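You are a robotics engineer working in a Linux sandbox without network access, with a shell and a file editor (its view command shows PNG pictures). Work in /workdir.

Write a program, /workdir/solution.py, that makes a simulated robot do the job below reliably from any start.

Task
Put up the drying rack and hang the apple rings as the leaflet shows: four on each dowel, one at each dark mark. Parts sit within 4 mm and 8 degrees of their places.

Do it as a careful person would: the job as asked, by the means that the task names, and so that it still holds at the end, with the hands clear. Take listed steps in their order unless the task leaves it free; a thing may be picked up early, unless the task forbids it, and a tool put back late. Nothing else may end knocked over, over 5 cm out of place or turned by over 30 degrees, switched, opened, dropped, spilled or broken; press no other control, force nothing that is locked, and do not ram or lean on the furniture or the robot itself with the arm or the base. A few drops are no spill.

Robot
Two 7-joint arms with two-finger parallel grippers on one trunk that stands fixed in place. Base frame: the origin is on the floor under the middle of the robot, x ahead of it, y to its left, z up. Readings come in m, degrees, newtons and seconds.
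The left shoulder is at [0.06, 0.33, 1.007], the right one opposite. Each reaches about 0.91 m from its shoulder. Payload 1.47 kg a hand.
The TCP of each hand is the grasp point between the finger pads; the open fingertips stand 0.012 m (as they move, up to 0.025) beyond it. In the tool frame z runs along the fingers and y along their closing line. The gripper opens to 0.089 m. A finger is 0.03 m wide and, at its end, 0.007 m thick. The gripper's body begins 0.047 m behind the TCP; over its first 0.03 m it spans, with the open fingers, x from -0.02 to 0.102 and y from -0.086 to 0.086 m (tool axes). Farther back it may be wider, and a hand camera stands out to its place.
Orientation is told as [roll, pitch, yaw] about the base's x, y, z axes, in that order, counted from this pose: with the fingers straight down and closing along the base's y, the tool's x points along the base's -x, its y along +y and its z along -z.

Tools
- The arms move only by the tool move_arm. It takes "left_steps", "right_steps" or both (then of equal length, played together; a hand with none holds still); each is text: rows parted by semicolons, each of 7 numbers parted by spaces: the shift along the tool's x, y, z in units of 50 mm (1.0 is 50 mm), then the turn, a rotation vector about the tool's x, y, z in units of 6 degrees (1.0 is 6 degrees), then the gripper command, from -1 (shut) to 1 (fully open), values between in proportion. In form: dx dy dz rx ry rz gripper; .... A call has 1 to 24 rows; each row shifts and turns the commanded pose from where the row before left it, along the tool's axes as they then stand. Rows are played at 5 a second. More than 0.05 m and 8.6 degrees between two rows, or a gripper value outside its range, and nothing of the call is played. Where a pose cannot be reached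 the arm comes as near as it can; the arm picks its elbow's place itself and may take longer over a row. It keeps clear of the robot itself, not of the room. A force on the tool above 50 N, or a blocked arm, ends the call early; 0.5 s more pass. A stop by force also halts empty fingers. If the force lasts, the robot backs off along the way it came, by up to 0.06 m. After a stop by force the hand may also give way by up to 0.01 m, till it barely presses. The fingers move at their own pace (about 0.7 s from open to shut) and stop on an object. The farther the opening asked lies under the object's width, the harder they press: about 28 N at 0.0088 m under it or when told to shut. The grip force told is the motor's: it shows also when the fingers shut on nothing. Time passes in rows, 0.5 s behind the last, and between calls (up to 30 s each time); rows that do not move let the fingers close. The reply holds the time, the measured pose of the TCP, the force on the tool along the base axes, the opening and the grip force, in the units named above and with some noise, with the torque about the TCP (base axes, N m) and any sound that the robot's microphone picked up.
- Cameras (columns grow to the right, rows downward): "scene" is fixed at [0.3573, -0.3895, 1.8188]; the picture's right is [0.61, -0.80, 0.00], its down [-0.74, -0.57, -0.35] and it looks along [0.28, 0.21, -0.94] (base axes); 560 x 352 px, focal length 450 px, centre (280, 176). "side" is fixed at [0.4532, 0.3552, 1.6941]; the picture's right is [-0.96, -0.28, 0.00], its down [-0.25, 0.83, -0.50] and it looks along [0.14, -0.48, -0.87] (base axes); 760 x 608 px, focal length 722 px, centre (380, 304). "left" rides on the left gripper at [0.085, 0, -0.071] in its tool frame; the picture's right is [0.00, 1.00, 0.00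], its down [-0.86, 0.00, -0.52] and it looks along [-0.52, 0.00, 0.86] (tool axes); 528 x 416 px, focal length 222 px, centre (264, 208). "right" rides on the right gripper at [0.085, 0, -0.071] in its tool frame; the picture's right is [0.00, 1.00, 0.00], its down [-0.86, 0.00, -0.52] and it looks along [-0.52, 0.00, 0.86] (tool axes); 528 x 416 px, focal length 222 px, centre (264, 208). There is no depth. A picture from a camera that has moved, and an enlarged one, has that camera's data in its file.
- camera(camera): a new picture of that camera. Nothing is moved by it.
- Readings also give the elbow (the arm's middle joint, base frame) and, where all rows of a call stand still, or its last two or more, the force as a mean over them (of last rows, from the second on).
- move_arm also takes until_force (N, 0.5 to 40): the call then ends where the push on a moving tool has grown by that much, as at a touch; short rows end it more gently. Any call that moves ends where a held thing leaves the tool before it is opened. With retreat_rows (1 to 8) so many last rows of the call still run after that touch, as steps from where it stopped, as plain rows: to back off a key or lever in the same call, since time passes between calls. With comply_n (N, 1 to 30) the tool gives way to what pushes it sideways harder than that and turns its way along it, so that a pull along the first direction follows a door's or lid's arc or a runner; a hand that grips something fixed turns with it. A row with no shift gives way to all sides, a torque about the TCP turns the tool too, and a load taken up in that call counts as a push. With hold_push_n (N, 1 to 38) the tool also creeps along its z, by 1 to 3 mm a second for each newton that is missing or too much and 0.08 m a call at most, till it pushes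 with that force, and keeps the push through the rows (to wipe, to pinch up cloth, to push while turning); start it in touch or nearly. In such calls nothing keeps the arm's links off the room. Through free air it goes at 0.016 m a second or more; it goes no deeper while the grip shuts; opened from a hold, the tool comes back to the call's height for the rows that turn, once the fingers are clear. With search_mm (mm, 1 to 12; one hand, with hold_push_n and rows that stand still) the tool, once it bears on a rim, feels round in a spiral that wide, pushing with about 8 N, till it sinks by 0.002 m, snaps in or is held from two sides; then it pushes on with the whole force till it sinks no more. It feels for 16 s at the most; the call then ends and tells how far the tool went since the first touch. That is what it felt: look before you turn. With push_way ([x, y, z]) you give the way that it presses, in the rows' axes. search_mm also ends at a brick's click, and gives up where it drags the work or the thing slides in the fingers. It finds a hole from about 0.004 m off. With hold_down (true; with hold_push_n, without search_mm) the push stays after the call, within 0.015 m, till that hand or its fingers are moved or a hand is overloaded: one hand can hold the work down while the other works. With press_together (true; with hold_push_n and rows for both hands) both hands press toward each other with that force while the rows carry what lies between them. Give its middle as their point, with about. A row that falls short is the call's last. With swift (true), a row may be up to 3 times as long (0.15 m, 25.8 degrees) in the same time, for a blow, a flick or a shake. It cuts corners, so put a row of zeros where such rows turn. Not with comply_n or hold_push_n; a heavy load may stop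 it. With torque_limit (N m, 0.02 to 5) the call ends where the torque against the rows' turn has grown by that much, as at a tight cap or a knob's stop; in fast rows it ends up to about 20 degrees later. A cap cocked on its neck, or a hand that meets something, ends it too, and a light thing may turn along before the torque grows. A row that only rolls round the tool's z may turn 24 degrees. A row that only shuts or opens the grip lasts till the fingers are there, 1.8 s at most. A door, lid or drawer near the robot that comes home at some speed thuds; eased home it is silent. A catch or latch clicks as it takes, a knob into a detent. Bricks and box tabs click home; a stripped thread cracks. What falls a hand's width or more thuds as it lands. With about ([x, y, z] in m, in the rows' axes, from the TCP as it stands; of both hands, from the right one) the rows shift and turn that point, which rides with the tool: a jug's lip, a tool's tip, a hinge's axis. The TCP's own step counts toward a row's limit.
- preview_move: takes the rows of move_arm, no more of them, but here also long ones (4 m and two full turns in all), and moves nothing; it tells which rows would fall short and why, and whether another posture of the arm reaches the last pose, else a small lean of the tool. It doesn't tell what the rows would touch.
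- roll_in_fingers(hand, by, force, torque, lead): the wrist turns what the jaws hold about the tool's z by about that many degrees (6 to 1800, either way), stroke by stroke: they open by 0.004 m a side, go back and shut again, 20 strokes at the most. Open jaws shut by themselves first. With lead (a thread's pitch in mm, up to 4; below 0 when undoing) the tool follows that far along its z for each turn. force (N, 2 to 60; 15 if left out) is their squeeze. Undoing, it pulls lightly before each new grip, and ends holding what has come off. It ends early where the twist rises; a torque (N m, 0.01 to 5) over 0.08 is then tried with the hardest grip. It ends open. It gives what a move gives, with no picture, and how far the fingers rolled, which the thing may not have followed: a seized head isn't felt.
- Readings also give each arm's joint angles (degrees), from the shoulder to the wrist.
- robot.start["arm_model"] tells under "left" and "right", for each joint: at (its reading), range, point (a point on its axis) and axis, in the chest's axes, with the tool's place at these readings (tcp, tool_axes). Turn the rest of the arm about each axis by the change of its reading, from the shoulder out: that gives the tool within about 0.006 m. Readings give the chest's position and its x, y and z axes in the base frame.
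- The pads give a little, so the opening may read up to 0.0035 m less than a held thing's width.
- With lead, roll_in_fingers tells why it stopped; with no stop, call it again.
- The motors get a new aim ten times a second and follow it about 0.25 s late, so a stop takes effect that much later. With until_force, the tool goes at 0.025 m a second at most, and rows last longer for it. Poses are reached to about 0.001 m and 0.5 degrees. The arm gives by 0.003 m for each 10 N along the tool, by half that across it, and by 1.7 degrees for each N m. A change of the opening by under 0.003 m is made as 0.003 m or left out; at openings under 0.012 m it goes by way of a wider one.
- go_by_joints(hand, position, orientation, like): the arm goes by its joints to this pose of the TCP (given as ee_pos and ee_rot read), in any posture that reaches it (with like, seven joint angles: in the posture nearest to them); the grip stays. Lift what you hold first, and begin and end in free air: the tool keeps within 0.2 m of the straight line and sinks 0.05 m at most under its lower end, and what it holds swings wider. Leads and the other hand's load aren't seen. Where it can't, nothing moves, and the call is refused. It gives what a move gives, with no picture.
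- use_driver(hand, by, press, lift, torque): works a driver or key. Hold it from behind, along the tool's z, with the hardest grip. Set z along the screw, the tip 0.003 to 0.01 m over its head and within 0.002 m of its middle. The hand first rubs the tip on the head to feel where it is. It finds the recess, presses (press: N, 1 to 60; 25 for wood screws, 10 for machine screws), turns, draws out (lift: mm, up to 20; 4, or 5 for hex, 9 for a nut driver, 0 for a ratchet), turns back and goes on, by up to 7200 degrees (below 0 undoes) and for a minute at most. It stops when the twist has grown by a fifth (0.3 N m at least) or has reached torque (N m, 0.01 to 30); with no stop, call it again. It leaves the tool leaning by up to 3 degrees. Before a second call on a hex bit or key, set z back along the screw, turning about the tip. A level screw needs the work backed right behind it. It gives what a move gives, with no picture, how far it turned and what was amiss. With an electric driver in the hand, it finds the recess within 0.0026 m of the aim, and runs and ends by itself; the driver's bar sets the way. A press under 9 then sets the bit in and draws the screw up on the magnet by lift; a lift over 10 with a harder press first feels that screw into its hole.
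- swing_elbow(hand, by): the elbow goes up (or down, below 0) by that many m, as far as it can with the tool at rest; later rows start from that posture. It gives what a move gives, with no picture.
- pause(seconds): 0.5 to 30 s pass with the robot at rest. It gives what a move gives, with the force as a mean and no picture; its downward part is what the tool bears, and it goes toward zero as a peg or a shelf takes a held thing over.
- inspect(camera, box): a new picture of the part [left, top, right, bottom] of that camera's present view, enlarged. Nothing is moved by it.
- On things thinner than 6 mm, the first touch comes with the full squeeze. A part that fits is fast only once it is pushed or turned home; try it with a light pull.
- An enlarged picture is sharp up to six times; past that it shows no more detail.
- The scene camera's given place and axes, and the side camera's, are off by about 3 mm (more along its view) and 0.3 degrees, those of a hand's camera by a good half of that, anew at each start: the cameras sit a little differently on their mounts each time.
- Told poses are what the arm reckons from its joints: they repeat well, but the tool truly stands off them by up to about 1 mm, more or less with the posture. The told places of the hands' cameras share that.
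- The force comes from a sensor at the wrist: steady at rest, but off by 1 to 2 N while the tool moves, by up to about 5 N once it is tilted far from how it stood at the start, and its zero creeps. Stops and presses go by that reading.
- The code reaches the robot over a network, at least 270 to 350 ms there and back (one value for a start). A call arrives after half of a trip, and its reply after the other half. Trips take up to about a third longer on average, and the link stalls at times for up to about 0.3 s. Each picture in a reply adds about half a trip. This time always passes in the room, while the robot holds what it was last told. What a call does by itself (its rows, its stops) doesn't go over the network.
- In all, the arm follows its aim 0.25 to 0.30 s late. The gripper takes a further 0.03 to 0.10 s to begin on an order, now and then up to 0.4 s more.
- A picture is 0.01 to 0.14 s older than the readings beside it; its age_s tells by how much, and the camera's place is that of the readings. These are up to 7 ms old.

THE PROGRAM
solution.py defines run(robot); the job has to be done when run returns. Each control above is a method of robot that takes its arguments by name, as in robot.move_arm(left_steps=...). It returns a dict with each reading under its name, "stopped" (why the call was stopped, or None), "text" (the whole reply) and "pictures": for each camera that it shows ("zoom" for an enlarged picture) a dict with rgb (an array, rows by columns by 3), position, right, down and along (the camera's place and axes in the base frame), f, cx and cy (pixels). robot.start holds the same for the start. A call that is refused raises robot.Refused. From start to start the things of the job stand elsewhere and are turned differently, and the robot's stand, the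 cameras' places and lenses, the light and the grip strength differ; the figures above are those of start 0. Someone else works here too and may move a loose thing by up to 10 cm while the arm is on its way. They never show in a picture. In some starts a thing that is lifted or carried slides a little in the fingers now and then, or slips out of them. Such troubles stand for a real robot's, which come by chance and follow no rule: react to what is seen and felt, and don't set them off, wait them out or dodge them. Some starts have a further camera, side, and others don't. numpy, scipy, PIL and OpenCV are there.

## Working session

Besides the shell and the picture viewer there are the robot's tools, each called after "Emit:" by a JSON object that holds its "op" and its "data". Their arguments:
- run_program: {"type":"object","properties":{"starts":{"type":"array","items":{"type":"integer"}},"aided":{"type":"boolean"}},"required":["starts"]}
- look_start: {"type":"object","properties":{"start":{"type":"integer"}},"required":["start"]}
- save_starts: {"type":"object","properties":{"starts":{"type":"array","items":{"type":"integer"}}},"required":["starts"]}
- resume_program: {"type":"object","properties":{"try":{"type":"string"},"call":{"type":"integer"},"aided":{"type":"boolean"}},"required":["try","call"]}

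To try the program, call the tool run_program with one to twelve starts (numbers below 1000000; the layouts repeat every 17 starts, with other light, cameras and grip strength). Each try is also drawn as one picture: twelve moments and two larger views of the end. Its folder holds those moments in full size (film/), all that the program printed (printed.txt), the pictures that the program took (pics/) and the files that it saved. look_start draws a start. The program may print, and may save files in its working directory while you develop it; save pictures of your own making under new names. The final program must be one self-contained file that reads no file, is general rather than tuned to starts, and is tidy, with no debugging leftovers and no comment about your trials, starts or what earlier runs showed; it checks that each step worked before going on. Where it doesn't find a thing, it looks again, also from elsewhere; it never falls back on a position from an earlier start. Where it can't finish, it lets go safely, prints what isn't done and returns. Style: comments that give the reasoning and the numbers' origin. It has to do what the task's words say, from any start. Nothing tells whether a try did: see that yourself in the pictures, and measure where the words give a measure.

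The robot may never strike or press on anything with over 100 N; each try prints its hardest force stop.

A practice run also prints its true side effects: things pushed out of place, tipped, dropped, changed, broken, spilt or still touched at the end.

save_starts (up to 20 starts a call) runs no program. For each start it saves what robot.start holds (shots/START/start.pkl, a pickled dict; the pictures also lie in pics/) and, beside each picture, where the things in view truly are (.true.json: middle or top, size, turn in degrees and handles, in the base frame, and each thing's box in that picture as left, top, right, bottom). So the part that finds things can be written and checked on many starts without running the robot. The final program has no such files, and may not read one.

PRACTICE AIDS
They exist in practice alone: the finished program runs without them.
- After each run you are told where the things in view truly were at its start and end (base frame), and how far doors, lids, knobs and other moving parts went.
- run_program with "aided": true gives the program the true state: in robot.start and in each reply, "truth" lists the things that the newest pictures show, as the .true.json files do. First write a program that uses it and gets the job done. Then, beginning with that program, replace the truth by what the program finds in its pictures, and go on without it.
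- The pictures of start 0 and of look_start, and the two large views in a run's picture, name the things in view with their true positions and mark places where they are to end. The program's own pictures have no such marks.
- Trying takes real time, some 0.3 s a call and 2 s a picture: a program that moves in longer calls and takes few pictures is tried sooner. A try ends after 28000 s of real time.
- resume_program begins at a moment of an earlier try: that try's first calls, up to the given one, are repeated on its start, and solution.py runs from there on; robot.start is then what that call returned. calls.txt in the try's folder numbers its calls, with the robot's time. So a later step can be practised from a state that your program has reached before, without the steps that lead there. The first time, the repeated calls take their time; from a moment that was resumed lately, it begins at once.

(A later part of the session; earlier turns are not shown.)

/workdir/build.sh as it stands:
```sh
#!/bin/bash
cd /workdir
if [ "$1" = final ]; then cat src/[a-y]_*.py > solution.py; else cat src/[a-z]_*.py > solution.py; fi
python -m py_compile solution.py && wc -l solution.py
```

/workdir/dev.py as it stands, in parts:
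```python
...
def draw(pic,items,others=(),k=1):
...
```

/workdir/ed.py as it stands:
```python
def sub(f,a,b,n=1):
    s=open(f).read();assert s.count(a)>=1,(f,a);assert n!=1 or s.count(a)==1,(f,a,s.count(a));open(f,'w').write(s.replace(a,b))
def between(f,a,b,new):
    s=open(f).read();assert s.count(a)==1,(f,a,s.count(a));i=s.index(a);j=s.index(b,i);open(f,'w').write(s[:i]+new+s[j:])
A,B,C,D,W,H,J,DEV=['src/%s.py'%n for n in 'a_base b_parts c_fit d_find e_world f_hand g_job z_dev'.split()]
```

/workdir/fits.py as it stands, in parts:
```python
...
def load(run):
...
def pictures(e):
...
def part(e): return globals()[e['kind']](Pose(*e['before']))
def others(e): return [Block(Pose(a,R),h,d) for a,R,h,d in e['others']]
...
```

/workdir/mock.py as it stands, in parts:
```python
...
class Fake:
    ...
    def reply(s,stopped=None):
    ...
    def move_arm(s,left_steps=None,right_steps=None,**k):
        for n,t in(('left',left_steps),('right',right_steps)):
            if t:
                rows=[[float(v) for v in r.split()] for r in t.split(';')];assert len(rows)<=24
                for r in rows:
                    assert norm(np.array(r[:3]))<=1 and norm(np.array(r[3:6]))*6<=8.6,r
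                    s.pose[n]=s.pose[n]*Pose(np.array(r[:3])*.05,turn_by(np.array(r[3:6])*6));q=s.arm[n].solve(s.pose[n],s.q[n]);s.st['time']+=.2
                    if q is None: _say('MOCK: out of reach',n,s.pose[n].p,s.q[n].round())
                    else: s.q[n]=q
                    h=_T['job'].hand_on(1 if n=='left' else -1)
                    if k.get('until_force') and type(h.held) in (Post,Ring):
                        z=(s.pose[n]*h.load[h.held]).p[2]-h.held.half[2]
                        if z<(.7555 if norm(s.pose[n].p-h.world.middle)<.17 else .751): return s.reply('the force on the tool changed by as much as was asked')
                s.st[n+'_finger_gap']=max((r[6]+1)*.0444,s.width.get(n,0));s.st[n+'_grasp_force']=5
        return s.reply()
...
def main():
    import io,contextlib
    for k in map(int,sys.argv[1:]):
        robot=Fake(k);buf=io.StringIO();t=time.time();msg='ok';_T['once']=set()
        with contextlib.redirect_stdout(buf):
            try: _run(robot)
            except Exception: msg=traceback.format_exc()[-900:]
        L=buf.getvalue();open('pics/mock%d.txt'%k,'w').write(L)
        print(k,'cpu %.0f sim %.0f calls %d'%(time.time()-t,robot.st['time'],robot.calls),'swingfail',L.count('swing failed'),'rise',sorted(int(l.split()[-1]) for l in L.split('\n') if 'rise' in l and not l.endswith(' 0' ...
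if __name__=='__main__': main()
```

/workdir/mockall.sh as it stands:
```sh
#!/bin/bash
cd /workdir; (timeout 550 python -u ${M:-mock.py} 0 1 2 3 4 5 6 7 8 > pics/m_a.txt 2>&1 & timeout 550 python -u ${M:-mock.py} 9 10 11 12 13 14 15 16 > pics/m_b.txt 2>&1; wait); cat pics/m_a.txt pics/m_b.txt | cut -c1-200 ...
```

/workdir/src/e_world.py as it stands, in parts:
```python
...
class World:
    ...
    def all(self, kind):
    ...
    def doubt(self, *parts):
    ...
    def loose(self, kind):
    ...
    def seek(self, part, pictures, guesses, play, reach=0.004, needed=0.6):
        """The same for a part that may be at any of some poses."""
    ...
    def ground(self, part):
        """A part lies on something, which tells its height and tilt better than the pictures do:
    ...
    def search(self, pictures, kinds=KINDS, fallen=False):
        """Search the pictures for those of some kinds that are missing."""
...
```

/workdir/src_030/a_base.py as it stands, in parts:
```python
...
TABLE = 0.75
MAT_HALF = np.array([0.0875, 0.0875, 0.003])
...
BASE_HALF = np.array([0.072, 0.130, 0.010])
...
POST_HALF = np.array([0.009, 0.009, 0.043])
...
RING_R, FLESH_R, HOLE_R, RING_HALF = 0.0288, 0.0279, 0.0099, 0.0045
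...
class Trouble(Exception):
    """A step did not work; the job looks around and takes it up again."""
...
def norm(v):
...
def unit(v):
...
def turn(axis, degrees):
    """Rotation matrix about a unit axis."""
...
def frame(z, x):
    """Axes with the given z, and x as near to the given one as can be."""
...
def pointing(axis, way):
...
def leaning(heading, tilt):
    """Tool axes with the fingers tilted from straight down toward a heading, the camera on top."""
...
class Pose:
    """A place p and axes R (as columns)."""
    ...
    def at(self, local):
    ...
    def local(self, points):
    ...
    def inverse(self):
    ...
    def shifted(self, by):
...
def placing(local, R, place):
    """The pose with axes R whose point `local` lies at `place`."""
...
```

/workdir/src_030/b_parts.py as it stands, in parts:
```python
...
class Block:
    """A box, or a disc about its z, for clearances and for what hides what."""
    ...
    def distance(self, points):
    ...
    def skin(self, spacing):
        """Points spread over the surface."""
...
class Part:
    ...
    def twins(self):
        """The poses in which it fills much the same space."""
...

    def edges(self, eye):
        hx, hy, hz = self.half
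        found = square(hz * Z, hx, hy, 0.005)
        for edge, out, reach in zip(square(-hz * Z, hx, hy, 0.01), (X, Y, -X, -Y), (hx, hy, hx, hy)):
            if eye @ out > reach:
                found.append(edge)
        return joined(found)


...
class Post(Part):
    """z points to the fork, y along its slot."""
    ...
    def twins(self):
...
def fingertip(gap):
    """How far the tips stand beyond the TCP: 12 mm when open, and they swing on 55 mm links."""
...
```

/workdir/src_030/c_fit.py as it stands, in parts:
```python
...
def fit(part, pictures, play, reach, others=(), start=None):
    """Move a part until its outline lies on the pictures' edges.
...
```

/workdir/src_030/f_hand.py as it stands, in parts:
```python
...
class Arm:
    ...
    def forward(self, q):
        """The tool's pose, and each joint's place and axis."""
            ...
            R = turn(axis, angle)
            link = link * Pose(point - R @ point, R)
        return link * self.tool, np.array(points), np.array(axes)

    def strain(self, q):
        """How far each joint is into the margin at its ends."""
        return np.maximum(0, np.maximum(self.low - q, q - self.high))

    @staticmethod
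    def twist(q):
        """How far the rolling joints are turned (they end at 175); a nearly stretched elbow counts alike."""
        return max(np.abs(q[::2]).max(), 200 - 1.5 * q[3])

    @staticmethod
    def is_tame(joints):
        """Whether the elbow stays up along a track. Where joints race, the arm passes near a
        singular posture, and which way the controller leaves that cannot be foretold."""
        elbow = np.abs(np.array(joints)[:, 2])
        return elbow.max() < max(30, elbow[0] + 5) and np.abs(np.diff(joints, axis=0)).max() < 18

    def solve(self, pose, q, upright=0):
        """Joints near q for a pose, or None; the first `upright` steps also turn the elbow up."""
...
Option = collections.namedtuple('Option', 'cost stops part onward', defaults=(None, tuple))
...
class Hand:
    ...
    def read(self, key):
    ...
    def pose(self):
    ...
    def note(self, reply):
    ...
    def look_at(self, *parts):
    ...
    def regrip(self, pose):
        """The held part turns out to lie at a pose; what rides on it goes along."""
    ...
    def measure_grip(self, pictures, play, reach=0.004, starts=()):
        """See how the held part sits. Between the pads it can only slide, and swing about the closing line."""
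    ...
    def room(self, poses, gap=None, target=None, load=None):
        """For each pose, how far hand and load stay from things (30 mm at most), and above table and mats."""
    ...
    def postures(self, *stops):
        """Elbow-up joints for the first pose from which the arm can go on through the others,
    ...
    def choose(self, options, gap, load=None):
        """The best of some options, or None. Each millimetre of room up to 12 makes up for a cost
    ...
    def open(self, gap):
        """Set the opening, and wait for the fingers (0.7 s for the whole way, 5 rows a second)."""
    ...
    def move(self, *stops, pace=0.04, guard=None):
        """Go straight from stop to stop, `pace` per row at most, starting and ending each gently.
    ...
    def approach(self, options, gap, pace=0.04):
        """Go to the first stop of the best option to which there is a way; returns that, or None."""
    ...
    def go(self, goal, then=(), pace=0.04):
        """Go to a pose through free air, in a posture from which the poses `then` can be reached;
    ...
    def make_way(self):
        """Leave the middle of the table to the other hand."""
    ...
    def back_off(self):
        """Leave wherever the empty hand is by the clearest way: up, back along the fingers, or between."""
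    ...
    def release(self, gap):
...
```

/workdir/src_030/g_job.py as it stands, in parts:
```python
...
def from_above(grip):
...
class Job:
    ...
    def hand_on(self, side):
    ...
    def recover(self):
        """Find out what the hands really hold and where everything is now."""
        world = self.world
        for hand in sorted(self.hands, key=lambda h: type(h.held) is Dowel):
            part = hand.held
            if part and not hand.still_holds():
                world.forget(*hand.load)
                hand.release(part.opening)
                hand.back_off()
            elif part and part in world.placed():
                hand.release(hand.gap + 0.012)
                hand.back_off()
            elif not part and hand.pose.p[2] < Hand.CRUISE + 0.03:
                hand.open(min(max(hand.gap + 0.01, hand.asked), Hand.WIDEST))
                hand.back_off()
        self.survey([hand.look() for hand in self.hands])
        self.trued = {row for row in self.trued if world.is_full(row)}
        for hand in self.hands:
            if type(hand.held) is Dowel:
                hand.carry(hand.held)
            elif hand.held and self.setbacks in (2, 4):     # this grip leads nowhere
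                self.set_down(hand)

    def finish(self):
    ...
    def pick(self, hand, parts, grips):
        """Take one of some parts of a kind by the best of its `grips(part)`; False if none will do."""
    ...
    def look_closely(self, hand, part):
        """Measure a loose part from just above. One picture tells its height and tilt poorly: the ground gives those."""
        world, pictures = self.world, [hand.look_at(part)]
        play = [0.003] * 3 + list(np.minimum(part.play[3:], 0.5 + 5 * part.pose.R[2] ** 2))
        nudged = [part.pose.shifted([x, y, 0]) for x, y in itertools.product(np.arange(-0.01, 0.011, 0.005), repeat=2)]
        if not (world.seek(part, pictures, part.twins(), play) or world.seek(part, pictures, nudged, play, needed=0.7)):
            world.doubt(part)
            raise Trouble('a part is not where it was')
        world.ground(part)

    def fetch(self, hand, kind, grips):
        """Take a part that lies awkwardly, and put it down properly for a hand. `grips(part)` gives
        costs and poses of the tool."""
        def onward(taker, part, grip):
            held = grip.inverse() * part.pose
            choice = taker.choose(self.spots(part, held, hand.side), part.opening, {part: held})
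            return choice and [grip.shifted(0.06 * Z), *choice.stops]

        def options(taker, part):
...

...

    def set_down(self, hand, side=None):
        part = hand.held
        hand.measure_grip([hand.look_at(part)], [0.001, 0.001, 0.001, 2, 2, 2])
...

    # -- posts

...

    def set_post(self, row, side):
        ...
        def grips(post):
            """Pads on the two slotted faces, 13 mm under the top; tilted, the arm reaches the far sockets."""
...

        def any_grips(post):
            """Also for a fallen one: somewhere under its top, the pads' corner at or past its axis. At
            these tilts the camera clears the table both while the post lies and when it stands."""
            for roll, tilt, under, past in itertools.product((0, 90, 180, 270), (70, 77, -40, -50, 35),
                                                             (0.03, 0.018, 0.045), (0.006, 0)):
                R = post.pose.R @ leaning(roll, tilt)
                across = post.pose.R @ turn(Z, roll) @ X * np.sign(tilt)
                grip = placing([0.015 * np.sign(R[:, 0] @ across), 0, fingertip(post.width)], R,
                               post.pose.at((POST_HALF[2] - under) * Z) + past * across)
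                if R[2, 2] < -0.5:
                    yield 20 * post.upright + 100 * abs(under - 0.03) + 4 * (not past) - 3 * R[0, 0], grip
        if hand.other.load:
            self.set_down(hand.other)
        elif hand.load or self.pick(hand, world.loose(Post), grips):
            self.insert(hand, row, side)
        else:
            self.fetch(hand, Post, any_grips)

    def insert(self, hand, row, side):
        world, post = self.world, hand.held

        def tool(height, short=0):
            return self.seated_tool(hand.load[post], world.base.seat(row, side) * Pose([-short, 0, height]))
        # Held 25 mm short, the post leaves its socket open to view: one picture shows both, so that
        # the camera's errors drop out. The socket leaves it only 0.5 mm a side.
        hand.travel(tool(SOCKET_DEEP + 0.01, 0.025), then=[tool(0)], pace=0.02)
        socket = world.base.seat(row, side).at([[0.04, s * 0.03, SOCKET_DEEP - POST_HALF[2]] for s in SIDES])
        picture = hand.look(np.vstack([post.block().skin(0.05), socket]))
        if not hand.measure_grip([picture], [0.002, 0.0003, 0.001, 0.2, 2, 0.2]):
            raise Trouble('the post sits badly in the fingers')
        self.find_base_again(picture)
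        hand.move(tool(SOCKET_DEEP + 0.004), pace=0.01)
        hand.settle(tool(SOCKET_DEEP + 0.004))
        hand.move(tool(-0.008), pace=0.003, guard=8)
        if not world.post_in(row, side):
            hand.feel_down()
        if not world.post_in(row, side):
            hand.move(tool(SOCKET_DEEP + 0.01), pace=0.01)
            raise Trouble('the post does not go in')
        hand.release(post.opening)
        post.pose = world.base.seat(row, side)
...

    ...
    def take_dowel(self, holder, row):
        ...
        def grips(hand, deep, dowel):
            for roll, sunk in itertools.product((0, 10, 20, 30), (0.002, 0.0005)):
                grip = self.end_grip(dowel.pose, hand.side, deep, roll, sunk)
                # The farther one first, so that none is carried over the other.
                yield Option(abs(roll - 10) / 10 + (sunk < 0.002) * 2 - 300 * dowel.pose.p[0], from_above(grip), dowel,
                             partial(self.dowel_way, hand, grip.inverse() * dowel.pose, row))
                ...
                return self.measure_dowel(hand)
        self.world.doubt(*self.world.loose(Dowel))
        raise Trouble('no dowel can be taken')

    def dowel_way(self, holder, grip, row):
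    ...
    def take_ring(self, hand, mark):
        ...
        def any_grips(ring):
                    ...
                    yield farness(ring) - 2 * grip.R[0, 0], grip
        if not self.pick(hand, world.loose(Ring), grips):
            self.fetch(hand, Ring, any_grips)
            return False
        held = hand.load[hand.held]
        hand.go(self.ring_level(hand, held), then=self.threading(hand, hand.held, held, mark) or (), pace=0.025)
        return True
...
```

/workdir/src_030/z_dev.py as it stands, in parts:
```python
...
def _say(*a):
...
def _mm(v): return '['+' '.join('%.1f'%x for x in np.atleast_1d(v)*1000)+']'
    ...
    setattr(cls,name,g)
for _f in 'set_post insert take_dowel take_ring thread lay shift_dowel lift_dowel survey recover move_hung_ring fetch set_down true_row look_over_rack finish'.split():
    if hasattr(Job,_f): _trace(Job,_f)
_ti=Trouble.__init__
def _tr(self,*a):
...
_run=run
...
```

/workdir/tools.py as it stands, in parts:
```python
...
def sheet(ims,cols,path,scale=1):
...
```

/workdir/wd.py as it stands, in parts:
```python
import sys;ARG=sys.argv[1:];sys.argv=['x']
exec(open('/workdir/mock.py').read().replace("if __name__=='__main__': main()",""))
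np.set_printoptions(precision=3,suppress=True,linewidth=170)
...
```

```bash
cd /workdir && cat > t3.py <<'E'
from dev import *
import fits
ims=[]
for run,ns in (('028_start61',[10]),('028_start62',[16]),('030_start80',[16]),('030_start84',[18,29,39])):
    L=fits.load(run)
    for n in ns:
        e=L[n];P=fits.pictures(e);O=fits.others(e);p=fits.part(e)
        r=[fit(Post(g),P,e['play'],.004,O) for g in p.twins()]
        print(run,n,*['%.2f/%d=%.0f'%(s,c,c*(s-.4)) for _,s,c in r])
        ims.append(draw(P[0],[(p,r[0][0],(255,0,0))],O))
sheet(ims,3,'pics/f.png',.85)
E
python t3.py
```

```text
028_start61 10 0.89/80=39 0.64/98=23 0.93/87=46 0.70/93=28
028_start62 16 0.74/77=26 0.62/99=22 0.74/87=30 0.85/93=42
030_start80 16 0.75/77=27 0.52/99=12 0.73/87=28 0.49/92=8
030_start84 18 0.44/76=3 0.48/81=7 0.33/79=-5 0.56/82=13
030_start84 29 0.68/71=20 0.72/75=24 0.61/69=14 0.76/74=27
030_start84 39 0.70/137=41 0.58/117=21 0.51/123=13 0.53/122=16
```

View /workdir/pics/f.png

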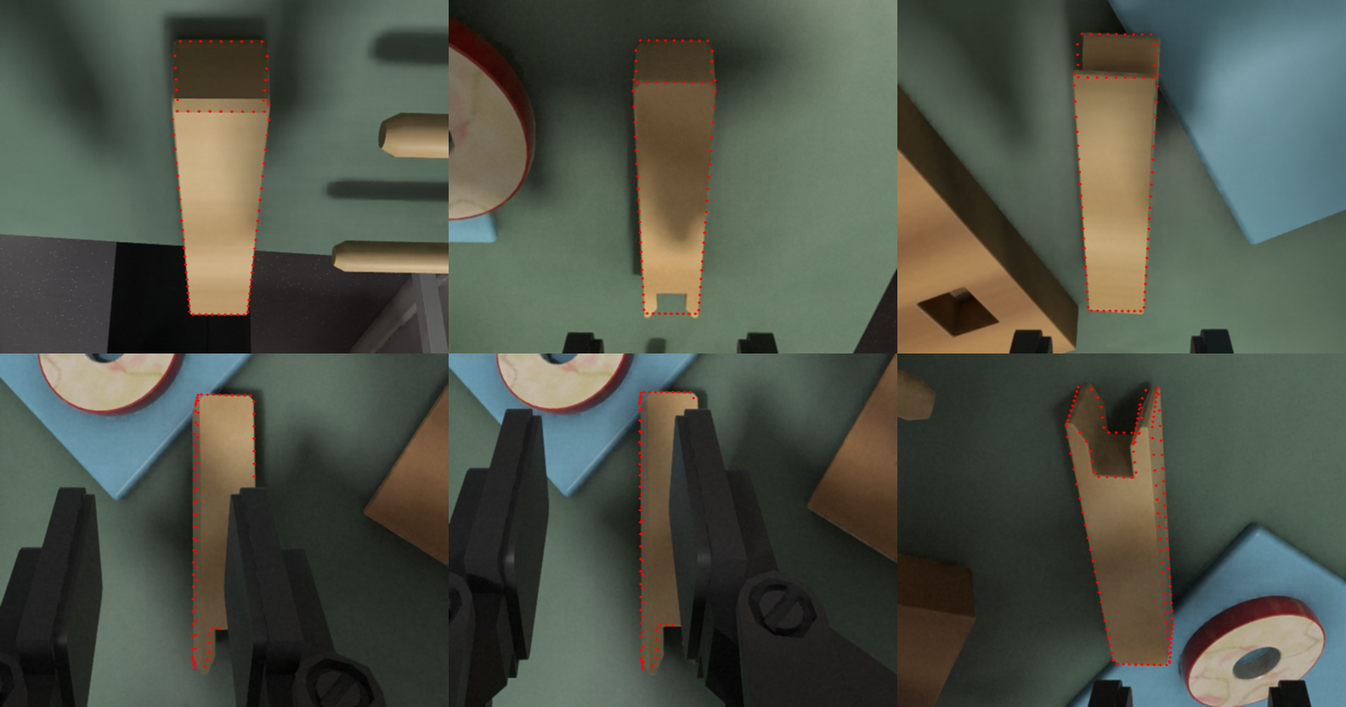

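```bash
cd /workdir && python - <<'E'
from ed import *
# --- fetch / spots / set_down
between(J,"    def fetch(self, hand, kind, grips):","    # -- posts",'''    def fetch(self, hand, parts, grips):
        """Take one of some parts that lie awkwardly and put it down for a hand: properly, else at least
        in the clear. `grips(part)` gives costs and poses of the tool. False if none can be taken."""
        def onward(taker, properly, part, grip):
            held = grip.inverse() * part.pose
            choice = taker.choose(self.spots(part, held, hand.side, properly), part.opening, {part: held})
            return choice and [grip.shifted(0.06 * Z), *choice.stops]

        def options(taker, properly, part):
            return [Option(cost, from_above(grip), part, partial(onward, taker, properly, part, grip)) for cost, grip in grips(part)]
        for properly, taker in itertools.product((True, False), (hand, hand.other)):
            if not taker.load and self.pick(taker, parts, partial(options, taker, properly)):
                self.set_down(taker, hand.side)
                return True
        return False

    def give_up(self, hand, kind):
        """What cannot be taken though it is on this hand's side may have been a false find."""
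        self.world.doubt(*(p for p in self.world.loose(kind) if hand.side * (p.pose.p - self.world.middle)[1] > -0.13))
        raise Trouble(f'no {kind.__name__.lower()} can be taken')

    def spots(self, part, held, side, properly):
        """Ways to put a held part down on a clear and even spot beside the rack, the best ten."""
        world, found = self.world, []
        turns = [R @ held.R.T for R in part.stances(held, properly)]
        for x, y in itertools.product(np.arange(-0.16, 0.05, 0.025), np.arange(0.18, 0.35, 0.025)) if turns else ():
            spot = (world.middle + [x, side * y, 0]) * [1, 1, 0] + (TABLE + 0.003) * Z
            size = np.abs(turns[0] @ held.R) @ part.half
            outline = Block(Pose(spot), size * [1, 1, 0.01], part.disc).skin(0.01)
            on_mat = np.min([np.ones(len(outline)), *(np.abs(m.pose.local(outline)[:, :2]).max(1) - MAT_HALF[0]
                                                      for m in world.all(Mat))], 0)
            clear = min([0.06, *(b.distance(outline).min() for b in world.others(part) + world.rest)])
            if (on_mat.min() > 0.006 or on_mat.max() < -0.006) and clear > 0.015:
                found.append((20 * norm(spot - part.pose.p) - 200 * clear, spot + (size[2] + 2 * MAT_HALF[2] * (on_mat[0] < 0)) * Z))
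        for (cost, place), R in itertools.product(sorted(found, key=lambda f: f[0])[:10], turns):
            tool = placing(held.p, R, place)
            yield Option(cost - 3 * R[0, 0], [tool.shifted(0.025 * Z), tool])

    def set_down(self, hand, side=None):
        part = hand.held
        if not hand.measure_grip([hand.look_at(part)], [0.001, 0.001, 0.001, 2, 2, 2]):
            hand.regrip(part.pose.shifted(-0.015 * Z))      # it may have slid down so far
        for properly in (True, False):
            choice = hand.approach(self.spots(part, hand.load[part], side or hand.side, properly), part.opening, pace=0.02)
            if choice:
                hand.move(choice.stops[-1].shifted(-0.02 * Z), pace=0.003, guard=2.5)
                hand.release(part.opening)
                self.world.ground(part)
                return hand.back_off()
        raise Trouble('there is no room to put a part down')

''')
between(J,"        def any_grips(post):","    def insert(self",'''        def any_grips(post):
            """Also for a fallen one: somewhere along it, the pads' corner at or past its axis. At the
            first five tilts the camera clears the table both while the post lies and when it stands."""
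            for roll, tilt, under, past in itertools.product(
                    (0, 90, 180, 270), (70, 77, -40, -50, 35, 55, 90, 110, 130, -70, -90, -110, -130),
                    (0.03, 0.018, 0.045, 0.06, 0.072), (0.006, 0)):
                R = post.pose.R @ leaning(roll, tilt)
                across = post.pose.R @ turn(Z, roll) @ X * np.sign(tilt)
                grip = placing([0.015 * np.sign(R[:, 0] @ across), 0, fingertip(post.width)], R,
                               post.pose.at((POST_HALF[2] - under) * Z) + past * across)
                if R[2, 2] < -0.5 and (-60 < tilt < 80 or not post.upright):
                    yield 100 * abs(under - 0.03) + 4 * (not past) - 3 * R[0, 0], grip
        if hand.other.load:
            return self.set_down(hand.other)
        if not hand.load:
            # A fallen post comes first: it may lie where the next one is to go.
            fallen = [post for post in world.loose(Post) if not post.upright]
            for post in fallen:
                self.look_from_both_sides(hand, post)
            if self.fetch(hand, fallen, any_grips):
                return
        if hand.load or self.pick(hand, world.loose(Post), grips):
            self.insert(hand, row, side)
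        elif not self.fetch(hand, [post for post in world.loose(Post) if post.upright], any_grips):
            self.give_up(hand, Post)

    def look_from_both_sides(self, hand, post):
        """See how a fallen post lies. In line with it, its fork cannot be told from its foot."""
        hand.other.make_way()
        pictures, across = [], unit(np.cross(post.pose.R[:, 2], Z))
        for side in SIDES:
            for aside in side * np.outer((0.14, 0.09, 0.04), across):
                R = leaning(0, hand.DOWNWARD - np.degrees(np.arctan2(aside[0], 0.25)))
                goal = placing(hand.mount.p, R, post.pose.p + aside + 0.25 * Z)
                if hand.postures(goal) and hand.go(goal):
                    pictures.append(hand.look_at(post))
                    break
        if pictures and not self.world.seek(post, pictures, post.twins(), post.play, needed=0.45):
            self.world.doubt(post)
            raise Trouble('a fallen post is not where it seemed')

''')
sub(J,"""        if not self.pick(hand, world.loose(Ring), grips):
            self.fetch(hand, Ring, any_grips)
            return False
""","""        if not self.pick(hand, world.loose(Ring), grips):
            if not self.fetch(hand, world.loose(Ring), any_grips):
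                self.give_up(hand, Ring)
            return False
""")
sub(J,"""        self.world.doubt(*self.world.loose(Dowel))
        raise Trouble('no dowel can be taken')
""","""        self.give_up(holder, Dowel)
""")
sub(J,"""        if not (world.seek(part, pictures, part.twins(), play) or world.seek(part, pictures, nudged, play, needed=0.7)):
""","""        guesses = part.twins() if type(part) is Post and part.upright else [part.pose]
        if not (world.seek(part, pictures, guesses, play) or world.seek(part, pictures, nudged, play, needed=0.7)):
""")
# --- stances
sub(B,'''    def edges(self, eye):
        h, _, top = self.half
''','''    def stances(self, held, properly):
        """Its axes when put down from a grip: standing with the slot as in the rack, else lying
        toward the robot or away, on the face that the hand leaves free."""
        if properly:
            return [turn(Z, heading) for heading in (0, 180, -30, 30, 150, -150)]
        up = pointing(np.cross(Y, held.R[:, 2]), -Z) @ held.R
        return [turn(Z, heading) @ frame(up, Z).T for heading in (0, 180, -15, 15, 165, -165)]

    def edges(self, eye):
        h, _, top = self.half
''')
sub(B,'''    def edges(self, eye):
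        near = RING_HALF * np.sign(eye[2])
''','''    def stances(self, held, properly):
        """Its axes when put down from a grip: flat, with the hand above it."""
        return [turn(Z, heading) @ turn(X, 180 * (held.R[2, 2] > 0)) for heading in range(0, 360, 30) if properly]

    def edges(self, eye):
        near = RING_HALF * np.sign(eye[2])
''')
# --- recover
sub(J,"""            elif not part and hand.pose.p[2] < Hand.CRUISE + 0.03:
""","""            elif type(part) is Post and part.pose.p[2] < TABLE + 0.1:
                hand.move(hand.pose.shifted(0.025 * Z), pace=0.01)      # if it slid, it may reach into a socket
            elif not part and hand.pose.p[2] < Hand.CRUISE + 0.03:
""")
sub(J,"""            elif hand.held and self.setbacks in (2, 4):     # this grip leads nowhere
                self.set_down(hand)
""","""            elif hand.held and (self.setbacks in (2, 4) or not self.grip_is_known(hand)):
                self.set_down(hand)                         # this grip leads nowhere
""")
sub(J,"""        if not hand.measure_grip([hand.look_at(part)], [0.001, 0.001, 0.001, 2, 2, 2]):
            hand.regrip""","""        if not self.grip_is_known(hand):
            hand.regrip""")
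sub(J,"""    def set_down(self, hand, side=None):
""","""    @staticmethod
    def grip_is_known(hand):
        return hand.measure_grip([hand.look_at(hand.held)], [0.001, 0.001, 0.001, 2, 2, 2])

    def set_down(self, hand, side=None):
""")
# --- dowels
sub(J,"""            for roll, sunk in itertools.product((0, 10, 20, 30), (0.002, 0.0005)):
""","""            for roll, sunk in itertools.product((0, 10, 20, 30, -10, -20), (0.002, 0.0005, -0.002)):
""")
sub(J,"(sunk < 0.002) * 2 - 300","1500 * (0.002 - sunk) - 300")
sub(DEV,"recover move_hung_ring fetch set_down","recover move_hung_ring look_from_both_sides set_down")
sub(DEV,"_ti=Trouble.__init__","""_fe=Job.fetch
def _fe2(self,hand,parts,grips):
    if parts: _say('> fetch',hand.name,*[type(p).__name__+_mm(p.pose.p) for p in parts])
    return _fe(self,hand,parts,grips)
Job.fetch=_fe2
_ti=Trouble.__init__""")
E
./build.sh; FALL=1 ./mockall.sh
```

```text
2300 solution.py
0 cpu 15 sim 314 calls 130 swingfail 2 rise [14] noway 0 MOCK 0 elb [346, 344] fetch 3 ok ne: the far dowel is not in its forks; the near dowel is not in its forks
1 cpu 22 sim 304 calls 126 swingfail 3 rise [14, 40] noway 0 MOCK 0 elb [339, 389] fetch 3 ok ne: the far dowel is not in its forks; the near dowel is not in its forks
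9 cpu 74 sim 342 calls 142 swingfail 4 rise [15] noway 2 MOCK 0 elb [338, 345] fetch 3 ok TROUBLE there is no room to put a part down @ step set_post fetch set_down ne: the far dowel is not in its for
10 cpu 29 sim 288 calls 124 swingfail 0 rise [15, 15, 15] noway 0 MOCK 0 elb [347, 371] fetch 3 ok ne: the far dowel is not in its forks; the near dowel is not in its forks
11 cpu 20 sim 343 calls 139 swingfail 1 rise [15, 69] noway 0 MOCK 0 elb [356, 382] fetch 3 ok ne: the far dowel is not in its forks; the near dowel is not in its forks
12 cpu 19 sim 316 calls 130 swingfail 1 rise [15, 15] noway 0 MOCK 0 elb [346, 395] fetch 3 ok ne: the far dowel is not in its forks; the near dowel is not in its forks
13 cpu 22 sim 282 calls 124 swingfail 3 rise [] noway 1 MOCK 0 elb [426, 334] fetch 3 ok ne: the far dowel is not in its forks; the near dowel is not in its forks
14 cpu 24 sim 304 calls 127 swingfail 5 rise [15, 40] noway 0 MOCK 0 elb [433, 330] fetch 3 ok ne: the far dowel is not in its forks; the near dowel is not in its forks
15 cpu 54 sim 272 calls 114 swingfail 2 rise [40, 100] noway 1 MOCK 0 elb [389, 344] fetch 2 ok ne: the far dowel is not in its forks; the near dowel is not in its forks
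```

```bash
cd /workdir && python - <<'E'
from ed import *
sub(J,"""            fallen = [post for post in world.loose(Post) if not post.upright]
""","""            fallen = [post for post in self.near(hand, Post) if not post.upright]
""")
sub(J,'''        """What cannot be taken though it is on this hand's side may have been a false find."""
        self.world.doubt(*(p for p in self.world.loose(kind) if hand.side * (p.pose.p - self.world.middle)[1] > -0.13))
''','''        """What cannot be taken though it is near may have been a false find."""
        self.world.doubt(*self.near(hand, kind))
''')
sub(J,"""    def give_up(self, hand, kind):
""",'''    def near(self, hand, kind):
        """The loose parts of a kind on a hand's side or in the middle."""
        return [p for p in self.world.loose(kind) if hand.side * (p.pose.p - self.world.middle)[1] > -BASE_HALF[1]]

    def give_up(self, hand, kind):
''')
sub('mock.py',"if 'TROUBLE' in l or 'not done' in l][:3]","if 'TROUBLE' in l or ('not done' in l and not os.environ.get('FALL'))][:3]")
E
FALL=1 timeout 280 python -m cProfile -s cumtime mock.py 2 > pics/p2.txt 2>&1 & FALL=1 timeout 280 python -m cProfile -s cumtime mock.py 16 > pics/p16.txt 2>&1; wait; head -22 pics/p2.txt | cut -c1-150; head -3 pics/p16.txt | cut -c1-150
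```

```text
2 cpu 53 sim 264 calls 120 swingfail 0 rise [] noway 0 MOCK 0 elb [476, 343] fetch 3 ok
         35584603 function calls (35564452 primitive calls) in 185.014 seconds

   Ordered by: cumulative time

   ncalls  tottime  percall  cumtime  percall filename:lineno(function)
       20    0.000    0.000   48.095    2.405 <string>:1296(approach)
   128/26    0.002    0.000   45.870    1.764 mock.py:78(ch)
   128/26    0.090    0.001   45.831    1.763 <string>:1214(choose)
      108    0.001    0.000   37.751    0.350 <string>:1635(onward)
     6197    0.258    0.000   30.920    0.005 <string>:1101(room)
   117604    2.587    0.000   21.321    0.000 <string>:1114(nearest)
     28/5  130.993    4.678   21.215    4.243 _highs_wrapper.py:306(check_option)
   184194    2.502    0.000   18.160    0.000 <string>:147(distance)
  2362265   16.296    0.000   16.296    0.000 {method 'reduce' of 'numpy.ufunc' objects}
      443    0.005    0.000   13.986    0.032 <string>:1146(postures)
     4185    1.053    0.000   13.361    0.003 <string>:920(solve)
      443    0.011    0.000    9.223    0.021 <string>:939(upright_postures)
   273231    0.129    0.000    8.980    0.000 {method 'max' of 'numpy.ndarray' objects}
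   273231    0.075    0.000    8.851    0.000 _methods.py:41(_amax)
    45201    1.623    0.000    7.655    0.000 <string>:894(forward)
   362476    0.295    0.000    7.056    0.000 <string>:41(norm)
```

```bash
cd /workdir && cat > d8.py <<'E'
import sys,signal;ARG=sys.argv[1:];sys.argv=['x']
exec(open('/workdir/mock.py').read().replace("if __name__=='__main__': main()",""))
class Stop(BaseException): pass
def h(*a): raise Stop()
signal.signal(signal.SIGALRM,h);signal.alarm(int(ARG[1]))
try: _run(Fake(int(ARG[0])))
except Stop: traceback.print_exc(limit=12)
E
FALL=1 python d8.py 16 150 2>&1 | grep -v "guarded\|grasp\|^    [a-z^~]" | cut -c1-140 | tail -40
```

```text
  242 > set_down right -1
  242    choose NONE approach cpu 0.2
  242    choose cost -7.1 room 15.7 height 3.0 cpu 0.1 approach
  244    low_way Post rise 0
  249 > set_post 1 -1
  249 > look_from_both_sides right Post
  258 > fetch right Post[731.8 -432.1 790.0]
  259    choose NONE approach cpu 15.5
  264    choose NONE approach cpu 2.5
  266    choose cost -2.9 room 26.9 height 28.2 cpu 0.1 approach
  271    choose cost -1.4 room 27.1 height 28.2 cpu 0.2 approach
  277 > set_down right -1
  277    choose NONE approach cpu 0.3
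  277    choose cost -7.1 room 19.9 height 3.0 cpu 0.1 approach
  280    low_way Post rise 0
  285 > set_post 1 -1
  285 > look_from_both_sides right Post
  294 > fetch right Post[731.8 -432.1 790.2]
  295    choose NONE approach cpu 23.9
  300    choose NONE approach cpu 2.9
  302    choose cost -2.9 room 24.6 height 28.4 cpu 0.1 approach
  307    choose cost -1.4 room 30.0 height 28.4 cpu 0.3 approach
  313 > set_down right -1
  313    choose NONE approach cpu 0.3
  313    choose cost -5.9 room 19.8 height 3.0 cpu 0.1 approach
  315    low_way Post rise 0
  320 > set_post 1 -1
  320 > look_from_both_sides right Post
  329 > fetch right Post[731.8 -457.1 790.2]
  330    choose NONE approach cpu 18.4
  335    choose NONE approach cpu 2.8
  337    choose cost -3.0 room 30.0 height 28.4 cpu 0.1 approach
  342    choose cost -1.5 room 29.2 height 28.4 cpu 0.3 approach
  348 > set_down right -1
  348    choose NONE approach cpu 0.3
  348    choose cost -5.9 room 22.8 height 3.0 cpu 0.1 approach
  350    low_way Post rise 0
  355 > set_post 1 -1
  355 > look_from_both_sides right Post
  364 > fetch right Post[731.8 -457.1 790.0]
```

```bash
cd /workdir && python - <<'E'
from ed import *
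sub('mock.py',"z=(s.pose[n]*h.load[h.held]).p[2]-h.held.half[2]","P=s.pose[n]*h.load[h.held];z=P.p[2]-np.abs(P.R[2])@h.held.half")
E
FALL=1 python d8.py 16 100 2>&1 | grep -v "guarded\|grasp\|^    [a-z^~]" | cut -c1-140 | grep -v "^  File\|^Trace" | awk 'NR<4 || NR>22' | head -50
```

```text
         ~~~~^^^^^^^^^^^^^^^^^^^
Stop
    0 swung [   2.  -15.   -1.  119.   -0.   76. -178.]
  156 > insert left -1 1
  160    low_way Post rise 0
  168 > set_post 1 -1
  168 > look_from_both_sides right Post
  183 > fetch right Post[562.8 -405.3 759.0]
  185    choose NONE approach cpu 12.5
  190    choose NONE approach cpu 3.0
  192    choose cost 1.7 room 20.2 height 3.2 cpu 0.4 approach
  197    choose cost 0.2 room 5.5 height 3.2 cpu 0.2 approach
  203 > set_down right -1
  203    choose NONE approach cpu 0.3
  203    choose cost -4.8 room 20.8 height 3.0 cpu 0.1 approach
  209    low_way Post rise 0
  216 > set_post 1 -1
  216 > look_from_both_sides right Post
  225 > fetch right Post[731.8 -432.1 765.0]
  227    choose NONE approach cpu 15.9
  232    choose NONE approach cpu 2.6
  233    choose cost -3.0 room 13.3 height 3.2 cpu 0.1 approach
  239    choose cost 0.0 room 15.2 height 3.2 cpu 0.3 approach
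  245 > set_down right -1
  245    choose NONE approach cpu 0.3
  245    choose cost -7.6 room 16.3 height 3.0 cpu 0.1 approach
  247    low_way Post rise 0
  254 > set_post 1 -1
  254 > look_from_both_sides right Post
  263 > fetch right Post[731.8 -432.1 765.0]
  264    choose NONE approach cpu 17.2
  270    choose NONE approach cpu 2.5
  271    choose cost -2.9 room 13.8 height 3.2 cpu 0.1 approach
  276    choose cost -1.4 room 15.5 height 3.2 cpu 0.3 approach
  283 > set_down right -1
  283    choose NONE approach cpu 0.3
  283    choose cost -7.6 room 19.9 height 3.0 cpu 0.1 approach
  286    low_way Post rise 0
  292 > set_post 1 -1
  292 > look_from_both_sides right Post
  302 > fetch right Post[731.8 -432.1 765.0]
```

```bash
cd /workdir && python - <<'E'
from ed import *
between(B,'''    def stances(self, held, properly):
        """Its axes when put down from a grip: standing''',"    def edges(self, eye):\n        h, _, top",'''    def stances(self, held):
        """Its axes when put down from a grip, in groups from the best to the worst: standing with
        the slot as in the rack, standing across, lying on the face that the hand leaves free."""
        up = pointing(np.cross(Y, held.R[:, 2]), -Z) @ held.R
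        can_stand = held.R[2, 2] < -0.1             # else the hand would be in the table
        return [[turn(Z, heading) for heading in (0, 180, -30, 30, 150, -150) if can_stand],
                [turn(Z, heading) for heading in (90, -90, 60, -60, 120, -120) if can_stand],
                [turn(Z, heading) @ frame(up, Z).T for heading in (0, 180, -15, 15, 165, -165)]]

''')
between(B,'''    def stances(self, held, properly):
        """Its axes when put down from a grip: flat''',"    def edges(self, eye):\n        near",'''    def stances(self, held):
        """Its axes when put down from a grip: flat, with the hand above it."""
        return [[turn(Z, heading) @ turn(X, 180 * (held.R[2, 2] > 0)) for heading in range(0, 360, 30)], [], []]

''')
between(J,"    def fetch(self, hand, parts, grips):","    def near(self",'''    def fetch(self, hand, parts, grips):
        """Take one of some parts that lie awkwardly and put it down for a hand, in as good a stance as
        can be. `grips(part)` gives costs and poses of the tool. False if none can be taken."""
        def onward(taker, rank, part, grip):
            held = grip.inverse() * part.pose
            choice = taker.choose(self.spots(part, held, hand.side, part.stances(held)[rank]), part.opening, {part: held})
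            return choice and [grip.shifted(0.06 * Z), *choice.stops]

        def options(taker, rank, part):
            return [Option(cost, from_above(grip), part, partial(onward, taker, rank, part, grip)) for cost, grip in grips(part)]
        for rank, taker in itertools.product(range(3), (hand, hand.other)):
            if not taker.load and self.pick(taker, parts, partial(options, taker, rank)):
                self.set_down(taker, hand.side)
                return True
        return False

''')
between(J,"    def spots(self, part, held","    @staticmethod\n    def grip_is_known",'''    def spots(self, part, held, side, stances):
        """Ways to put a held part down on a clear and even spot beside the rack."""
        world = self.world
        for x, y in itertools.product(np.arange(-0.16, 0.05, 0.025), np.arange(0.18, 0.35, 0.025)) if stances else ():
            spot = (world.middle + [x, side * y, 0]) * [1, 1, 0] + (TABLE + 0.003) * Z
            size = np.abs(stances[0]) @ part.half
            outline = Block(Pose(spot), size * [1, 1, 0.01], part.disc).skin(0.01)
            on_mat = np.min([np.ones(len(outline)), *(np.abs(m.pose.local(outline)[:, :2]).max(1) - MAT_HALF[0]
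                                                      for m in world.all(Mat))], 0)
            clear = min([0.06, *(b.distance(outline).min() for b in world.others(part) + world.rest)])
            if (on_mat.min() > 0.006 or on_mat.max() < -0.006) and clear > 0.015:
                for R in stances:
                    tool = Pose(spot + (size[2] + 2 * MAT_HALF[2] * (on_mat[0] < 0)) * Z, R) * held.inverse()
                    yield Option(20 * norm(spot - part.pose.p) - 200 * clear - 3 * tool.R[0, 0], [tool.shifted(0.025 * Z), tool])

''')
sub(J,"""        for properly in (True, False):
            choice = hand.approach(self.spots(part, hand.load[part], side or hand.side, properly), part.opening, pace=0.02)
""","""        for stances in part.stances(hand.load[part]):
            choice = hand.approach(self.spots(part, hand.load[part], side or hand.side, stances), part.opening, pace=0.02)
""")
E
./build.sh; FALL=1 ./mockall.sh
```

```text
2303 solution.py
0 cpu 12 sim 264 calls 111 swingfail 0 rise [] noway 0 MOCK 0 elb [346, 431] fetch 2 ok
1 cpu 10 sim 261 calls 111 swingfail 1 rise [] noway 0 MOCK 0 elb [339, 379] fetch 2 ok
2 cpu 78 sim 270 calls 122 swingfail 0 rise [] noway 0 MOCK 0 elb [476, 344] fetch 3 ok
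3 cpu 18 sim 263 calls 112 swingfail 24 rise [] noway 0 MOCK 0 elb [350, 417] fetch 3 ok TROUBLE the right hand has no free way @ fetch pick make_way travel
4 cpu 34 sim 239 calls 105 swingfail 0 rise [] noway 0 MOCK 0 elb [339, 333] fetch 2 ok
5 cpu 31 sim 277 calls 114 swingfail 0 rise [] noway 0 MOCK 0 elb [415, 406] fetch 2 ok
6 cpu 49 sim 280 calls 124 swingfail 0 rise [] noway 0 MOCK 0 elb [347, 447] fetch 3 ok
7 cpu 26 sim 281 calls 116 swingfail 0 rise [15] noway 0 MOCK 0 elb [346, 436] fetch 2 ok
8 cpu 39 sim 290 calls 120 swingfail 0 rise [] noway 0 MOCK 0 elb [338, 339] fetch 2 ok
9 cpu 240 sim 704 calls 328 swingfail 2 rise [] noway 0 MOCK 0 elb [338, 437] fetch 13 ok
10 cpu 33 sim 257 calls 108 swingfail 0 rise [15, 15] noway 0 MOCK 0 elb [347, 459] fetch 2 ok
11 cpu 46 sim 298 calls 120 swingfail 2 rise [] noway 0 MOCK 0 elb [356, 393] fetch 2 ok
12 cpu 10 sim 233 calls 103 swingfail 0 rise [] noway 0 MOCK 0 elb [346, 462] fetch 2 ok
13 cpu 27 sim 250 calls 109 swingfail 0 rise [] noway 0 MOCK 0 elb [426, 365] fetch 2 ok
14 cpu 31 sim 246 calls 105 swingfail 0 rise [] noway 0 MOCK 0 elb [437, 336] fetch 2 ok
15 cpu 46 sim 280 calls 124 swingfail 0 rise [69] noway 0 MOCK 0 elb [386, 455] fetch 3 ok
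```

```bash
cd /workdir && grep "FELL\|> fetch\|> set_down\|> insert\|choose NONE" pics/mock9.txt | cut -c1-90 | head -30; echo; grep -v "guarded" pics/mock3.txt | grep -B12 -A3 TROUBLE | cut -c1-150 | uniq | head -24;  FALL=1 python d8.py 16 150 2>&1 | grep "FELL\|> fetch\|> set_down\|> insert\|choose NONE" | cut -c1-90 | tail -14
```

```text
    9 FELL 1 [571.4 109.0 759.0] 36
    9 FELL -1 [564.0 -300.9 759.0] 60
   37 > fetch left Post[571.4 109.0 759.0]
   53 > set_down left 1
  121 > insert left 1 1
  146 > insert left -1 1
  170 > fetch right Post[564.0 -300.9 759.0]
  172    choose NONE approach cpu 2.3
  177    choose NONE approach cpu 1.7
  178    choose NONE approach cpu 2.5
  179    choose NONE approach cpu 1.7
  193 > set_down right -1
  193    choose NONE approach cpu 0.0
  193    choose NONE approach cpu 0.0
  214 > fetch right Post[730.0 -368.7 765.0]
  215    choose NONE approach cpu 6.2
  221    choose NONE approach cpu 2.7
  222    choose NONE approach cpu 5.7
  223    choose NONE approach cpu 2.6
  236 > set_down right -1
  236    choose NONE approach cpu 0.0
  236    choose NONE approach cpu 0.0
  254 > fetch right Post[730.0 -368.7 765.0]
  256    choose NONE approach cpu 5.9
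  261    choose NONE approach cpu 2.5
  262    choose NONE approach cpu 6.4
  263    choose NONE approach cpu 2.5
  277 > set_down right -1
  277    choose NONE approach cpu 0.0
  277    choose NONE approach cpu 0.0

  176   swing failed right [556.4 -420.0 1030.0] [-15.2 64.5 -11.9 49.5 55.7 92.6 56.6]
  176    choose cost -1.4 room 20.1 height 31.6 cpu 0.1 approach
  176   swing failed right [545.0 -254.4 868.1] [-15.2 64.5 -11.9 49.5 55.7 92.6 56.6]
  176   swing failed right [556.4 -420.0 1030.0] [-15.2 64.5 -11.9 49.5 55.7 92.6 56.6]
  176    choose cost -1.4 room 30.0 height 39.0 cpu 0.2 approach
  176   swing failed right [552.9 -284.4 877.9] [-15.2 64.5 -11.9 49.5 55.7 92.6 56.6]
  176   swing failed right [556.4 -420.0 1030.0] [-15.2 64.5 -11.9 49.5 55.7 92.6 56.6]
  176    choose cost -1.3 room 19.8 height 36.9 cpu 0.1 approach
  176   swing failed right [576.2 -249.1 875.5] [-15.2 64.5 -11.9 49.5 55.7 92.6 56.6]
  176   swing failed right [556.4 -420.0 1030.0] [-15.2 64.5 -11.9 49.5 55.7 92.6 56.6]
  176 TROUBLE the right hand has no free way @ fetch pick make_way travel
the right hand has no free way
  176 > recover
  180 > survey list
  373 > set_down right -1
  373    choose NONE approach cpu 0.0
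  373    choose NONE approach cpu 0.0
  391 > fetch right Post[731.8 -457.1 765.0]
  392    choose NONE approach cpu 5.6
  398    choose NONE approach cpu 2.7
  399    choose NONE approach cpu 5.2
  400    choose NONE approach cpu 2.7
  413 > set_down right -1
  413    choose NONE approach cpu 0.0
  413    choose NONE approach cpu 0.0
  431 > fetch right Post[731.8 -457.1 765.0]
  433    choose NONE approach cpu 5.2
  438    choose NONE approach cpu 2.7
```

```bash
cd /workdir && cat > d9.py <<'E'
import sys;ARG=sys.argv[1:];sys.argv=['x']
exec(open('/workdir/mock.py').read().replace("if __name__=='__main__': main()",""))
Hand.choose=_ch
np.set_printoptions(precision=3,suppress=True,linewidth=170)
k=int(ARG[0]);side=int(ARG[1]);robot=Fake(k);job=Job(robot);w=job.world;w.search([])
for h in job.hands:
    robot.q[h.name]=h.postures(h.home)[0][1];robot.pose[h.name]=h.arm.forward(robot.q[h.name])[0]
job.left.note(robot.reply());hand=job.hand_on(side)
post=min(w.all(Post),key=lambda p:-side*p.pose.p[1]);print('base',w.middle,'posts',[p.pose.p[:2] for p in w.all(Post) if side*(p.pose.p[1]-w.middle[1])>0],'mats',[m.pose.p[:2] for m in w.all(Mat)])
for xy in eval(ARG[2]):
 for head,slot in itertools.product((0,180),(0,90)):
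  post.pose=Pose([*xy,.765],turn(Z,head)@turn(Y,90)@turn(Z,slot));out=[]
  for roll,tilt in itertools.product((0,90,180,270),(70,77,-40,-50,35,55)):
    R=post.pose.R@leaning(roll,tilt);across=post.pose.R@turn(Z,roll)@X*np.sign(tilt)
    if R[2,2]>-.5: continue
    grip=placing([0.015*np.sign(R[:,0]@across),0,fingertip(post.width)],R,post.pose.at((POST_HALF[2]-.03)*Z)+.006*across)
    a,b=hand.room(from_above(grip),post.opening,post)
    if a.min()<.0015 or b.min()<.0004: out.append('%d:room'%tilt);continue
    if not hand.postures(*from_above(grip)): out.append('%d:reach'%tilt);continue
    held=grip.inverse()*post.pose;r=''
    for st in post.stances(held)[:2]:
        c=hand.choose(job.spots(post,held,side,st),post.opening,{post:held})
        r+='-' if not c else 'Y' if hand.postures(*from_above(grip),grip.shifted(.06*Z),*c.stops) else 'f'
    out.append('%d:%s'%(tilt,r))
  print(xy,'fork',head,'slot',slot,*out)
E
python d9.py 9 -1 "[(.73,-.369),(.6,-.33)]" > pics/a.txt & python d9.py 16 -1 "[(.732,-.457),(.6,-.38)]" > pics/b.txt; wait; cat pics/a.txt pics/b.txt
```

```text
base [ 0.715 -0.039  0.76 ] posts [array([ 0.552, -0.345]), array([ 0.551, -0.27 ])] mats [array([ 0.694, -0.335]), array([0.705, 0.226])]
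(0.73, -0.369) fork 0 slot 0 70:reach 77:reach 35:room 55:reach -40:reach -50:reach
(0.73, -0.369) fork 0 slot 90 -40:reach -50:reach 70:reach 77:reach 35:room 55:reach
(0.73, -0.369) fork 180 slot 0 70:reach 77:reach 35:room 55:ff -40:YY -50:YY
(0.73, -0.369) fork 180 slot 90 -40:YY -50:YY 70:reach 77:reach 35:room 55:ff
(0.6, -0.33) fork 0 slot 0 70:YY 77:YY 35:room 55:YY -40:room -50:reach
(0.6, -0.33) fork 0 slot 90 -40:room -50:reach 70:YY 77:YY 35:room 55:YY
(0.6, -0.33) fork 180 slot 0 70:room 77:ff 35:room 55:room -40:room -50:room
(0.6, -0.33) fork 180 slot 90 -40:room -50:room 70:room 77:ff 35:room 55:room
base [ 0.717 -0.152  0.76 ] posts [array([ 0.534, -0.364]), array([ 0.546, -0.44 ])] mats [array([ 0.697, -0.426]), array([0.701, 0.124])]
(0.732, -0.457) fork 0 slot 0 70:reach 77:reach 35:room 55:reach -40:reach -50:reach
(0.732, -0.457) fork 0 slot 90 -40:reach -50:reach 70:reach 77:reach 35:room 55:reach
(0.732, -0.457) fork 180 slot 0 70:reach 77:reach 35:room 55:YY -40:YY -50:YY
(0.732, -0.457) fork 180 slot 90 -40:YY -50:YY 70:reach 77:reach 35:room 55:YY
(0.6, -0.38) fork 0 slot 0 70:YY 77:YY 35:room 55:YY -40:room -50:reach
(0.6, -0.38) fork 0 slot 90 -40:room -50:reach 70:YY 77:YY 35:room 55:YY
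(0.6, -0.38) fork 180 slot 0 70:ff 77:ff 35:room 55:room -40:room -50:room
(0.6, -0.38) fork 180 slot 90 -40:room -50:room 70:ff 77:ff 35:room 55:room
```

```bash
cd /workdir && python d9.py 9 -1 "[(.63,-.33),(.66,-.33),(.69,-.33)]" > pics/a.txt & (cd /workdir; python d9.py 16 -1 "[(.63,-.45),(.66,-.45),(.69,-.45)]" > pics/b.txt); wait; cat /workdir/pics/a.txt /workdir/pics/b.txt | grep "slot 0"
```

```text
(0.63, -0.33) fork 0 slot 0 70:room 77:room 35:room 55:room -40:room -50:room
(0.63, -0.33) fork 180 slot 0 70:room 77:room 35:room 55:room -40:room -50:room
(0.66, -0.33) fork 0 slot 0 70:room 77:room 35:room 55:room -40:room -50:room
(0.66, -0.33) fork 180 slot 0 70:room 77:room 35:room 55:room -40:room -50:room
(0.69, -0.33) fork 0 slot 0 70:reach 77:fY 35:room 55:room -40:room -50:room
(0.69, -0.33) fork 180 slot 0 70:ff 77:reach 35:room 55:fY -40:room -50:YY
(0.63, -0.45) fork 0 slot 0 70:YY 77:room 35:room 55:reach -40:room -50:reach
(0.63, -0.45) fork 180 slot 0 70:fY 77:fY 35:room 55:YY -40:YY -50:YY
(0.66, -0.45) fork 0 slot 0 70:room 77:room 35:room 55:reach -40:reach -50:reach
(0.66, -0.45) fork 180 slot 0 70:room 77:room 35:room 55:room -40:room -50:room
(0.69, -0.45) fork 0 slot 0 70:reach 77:YY 35:room 55:reach -40:reach -50:reach
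(0.69, -0.45) fork 180 slot 0 70:fY 77:reach 35:room 55:ff -40:YY -50:YY
```

```bash
cd /workdir && python - <<'E'
from ed import *
sub(J,"""                for R in stances:
""","""                # To stand it up, the arm needs a lying post's fork away from it if near, else toward it.
                for R in (R for R in stances if R[0, 2] * (spot[0] - 0.65) < 0.001):
""")
sub(J,"""                if hand.postures(goal) and hand.go(goal):
                    pictures.append(hand.look_at(post))""","""                if hand.postures(goal, hand.home) and hand.go(goal, then=[hand.home]):
                    pictures.append(hand.look_at(post))""")
E
./build.sh; FALL=1 ./mockall.sh | cut -c1-30,60-200 | awk '{print}' | sed 's/noway.*fetch/fetch/; s/ calls.*fetch/ fetch/' | tr '\n' '|'; echo; FALL=2 NOISE=1 ./mockall.sh | sed 's/ calls.*fetch/ fetch/' | tr '\n' '|'
```

```text
2304 solution.py
0 cpu 15 sim 264 fetch 2 ok|1 cpu 12 sim 261 fetch 2 ok|2 cpu 97 sim 306 fetch 4 ok|3 cpu 19 sim 263 fetch pick make_way travel|4 cpu 35 sim 239 fetch 2 ok|5 cpu 35 sim 277 fetch 2 ok|6 cpu 51 sim 280 fetch 3 ok|7 cpu 28 sim 281 fetch 2 ok|8 cpu 38 sim 290 fetch 2 ok|9 cpu 46 sim 318 fetch 3 ok|10 cpu 38 sim 260 fetch 2 ok|11 cpu 47 sim 278 fetch 2 ok|12 cpu 9 sim 230 fetch 2 ok|13 cpu 25 sim 250 fetch 2 ok|14 cpu 31 sim 246 fetch 2 ok|15 cpu 46 sim 290 fetch 3 ok|16 cpu 50 sim 326 fetch 3 ok|
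Still running in the background as job /tmp/bash_jobs.1000/c4776dc8f6a2 (pid 12535).
```

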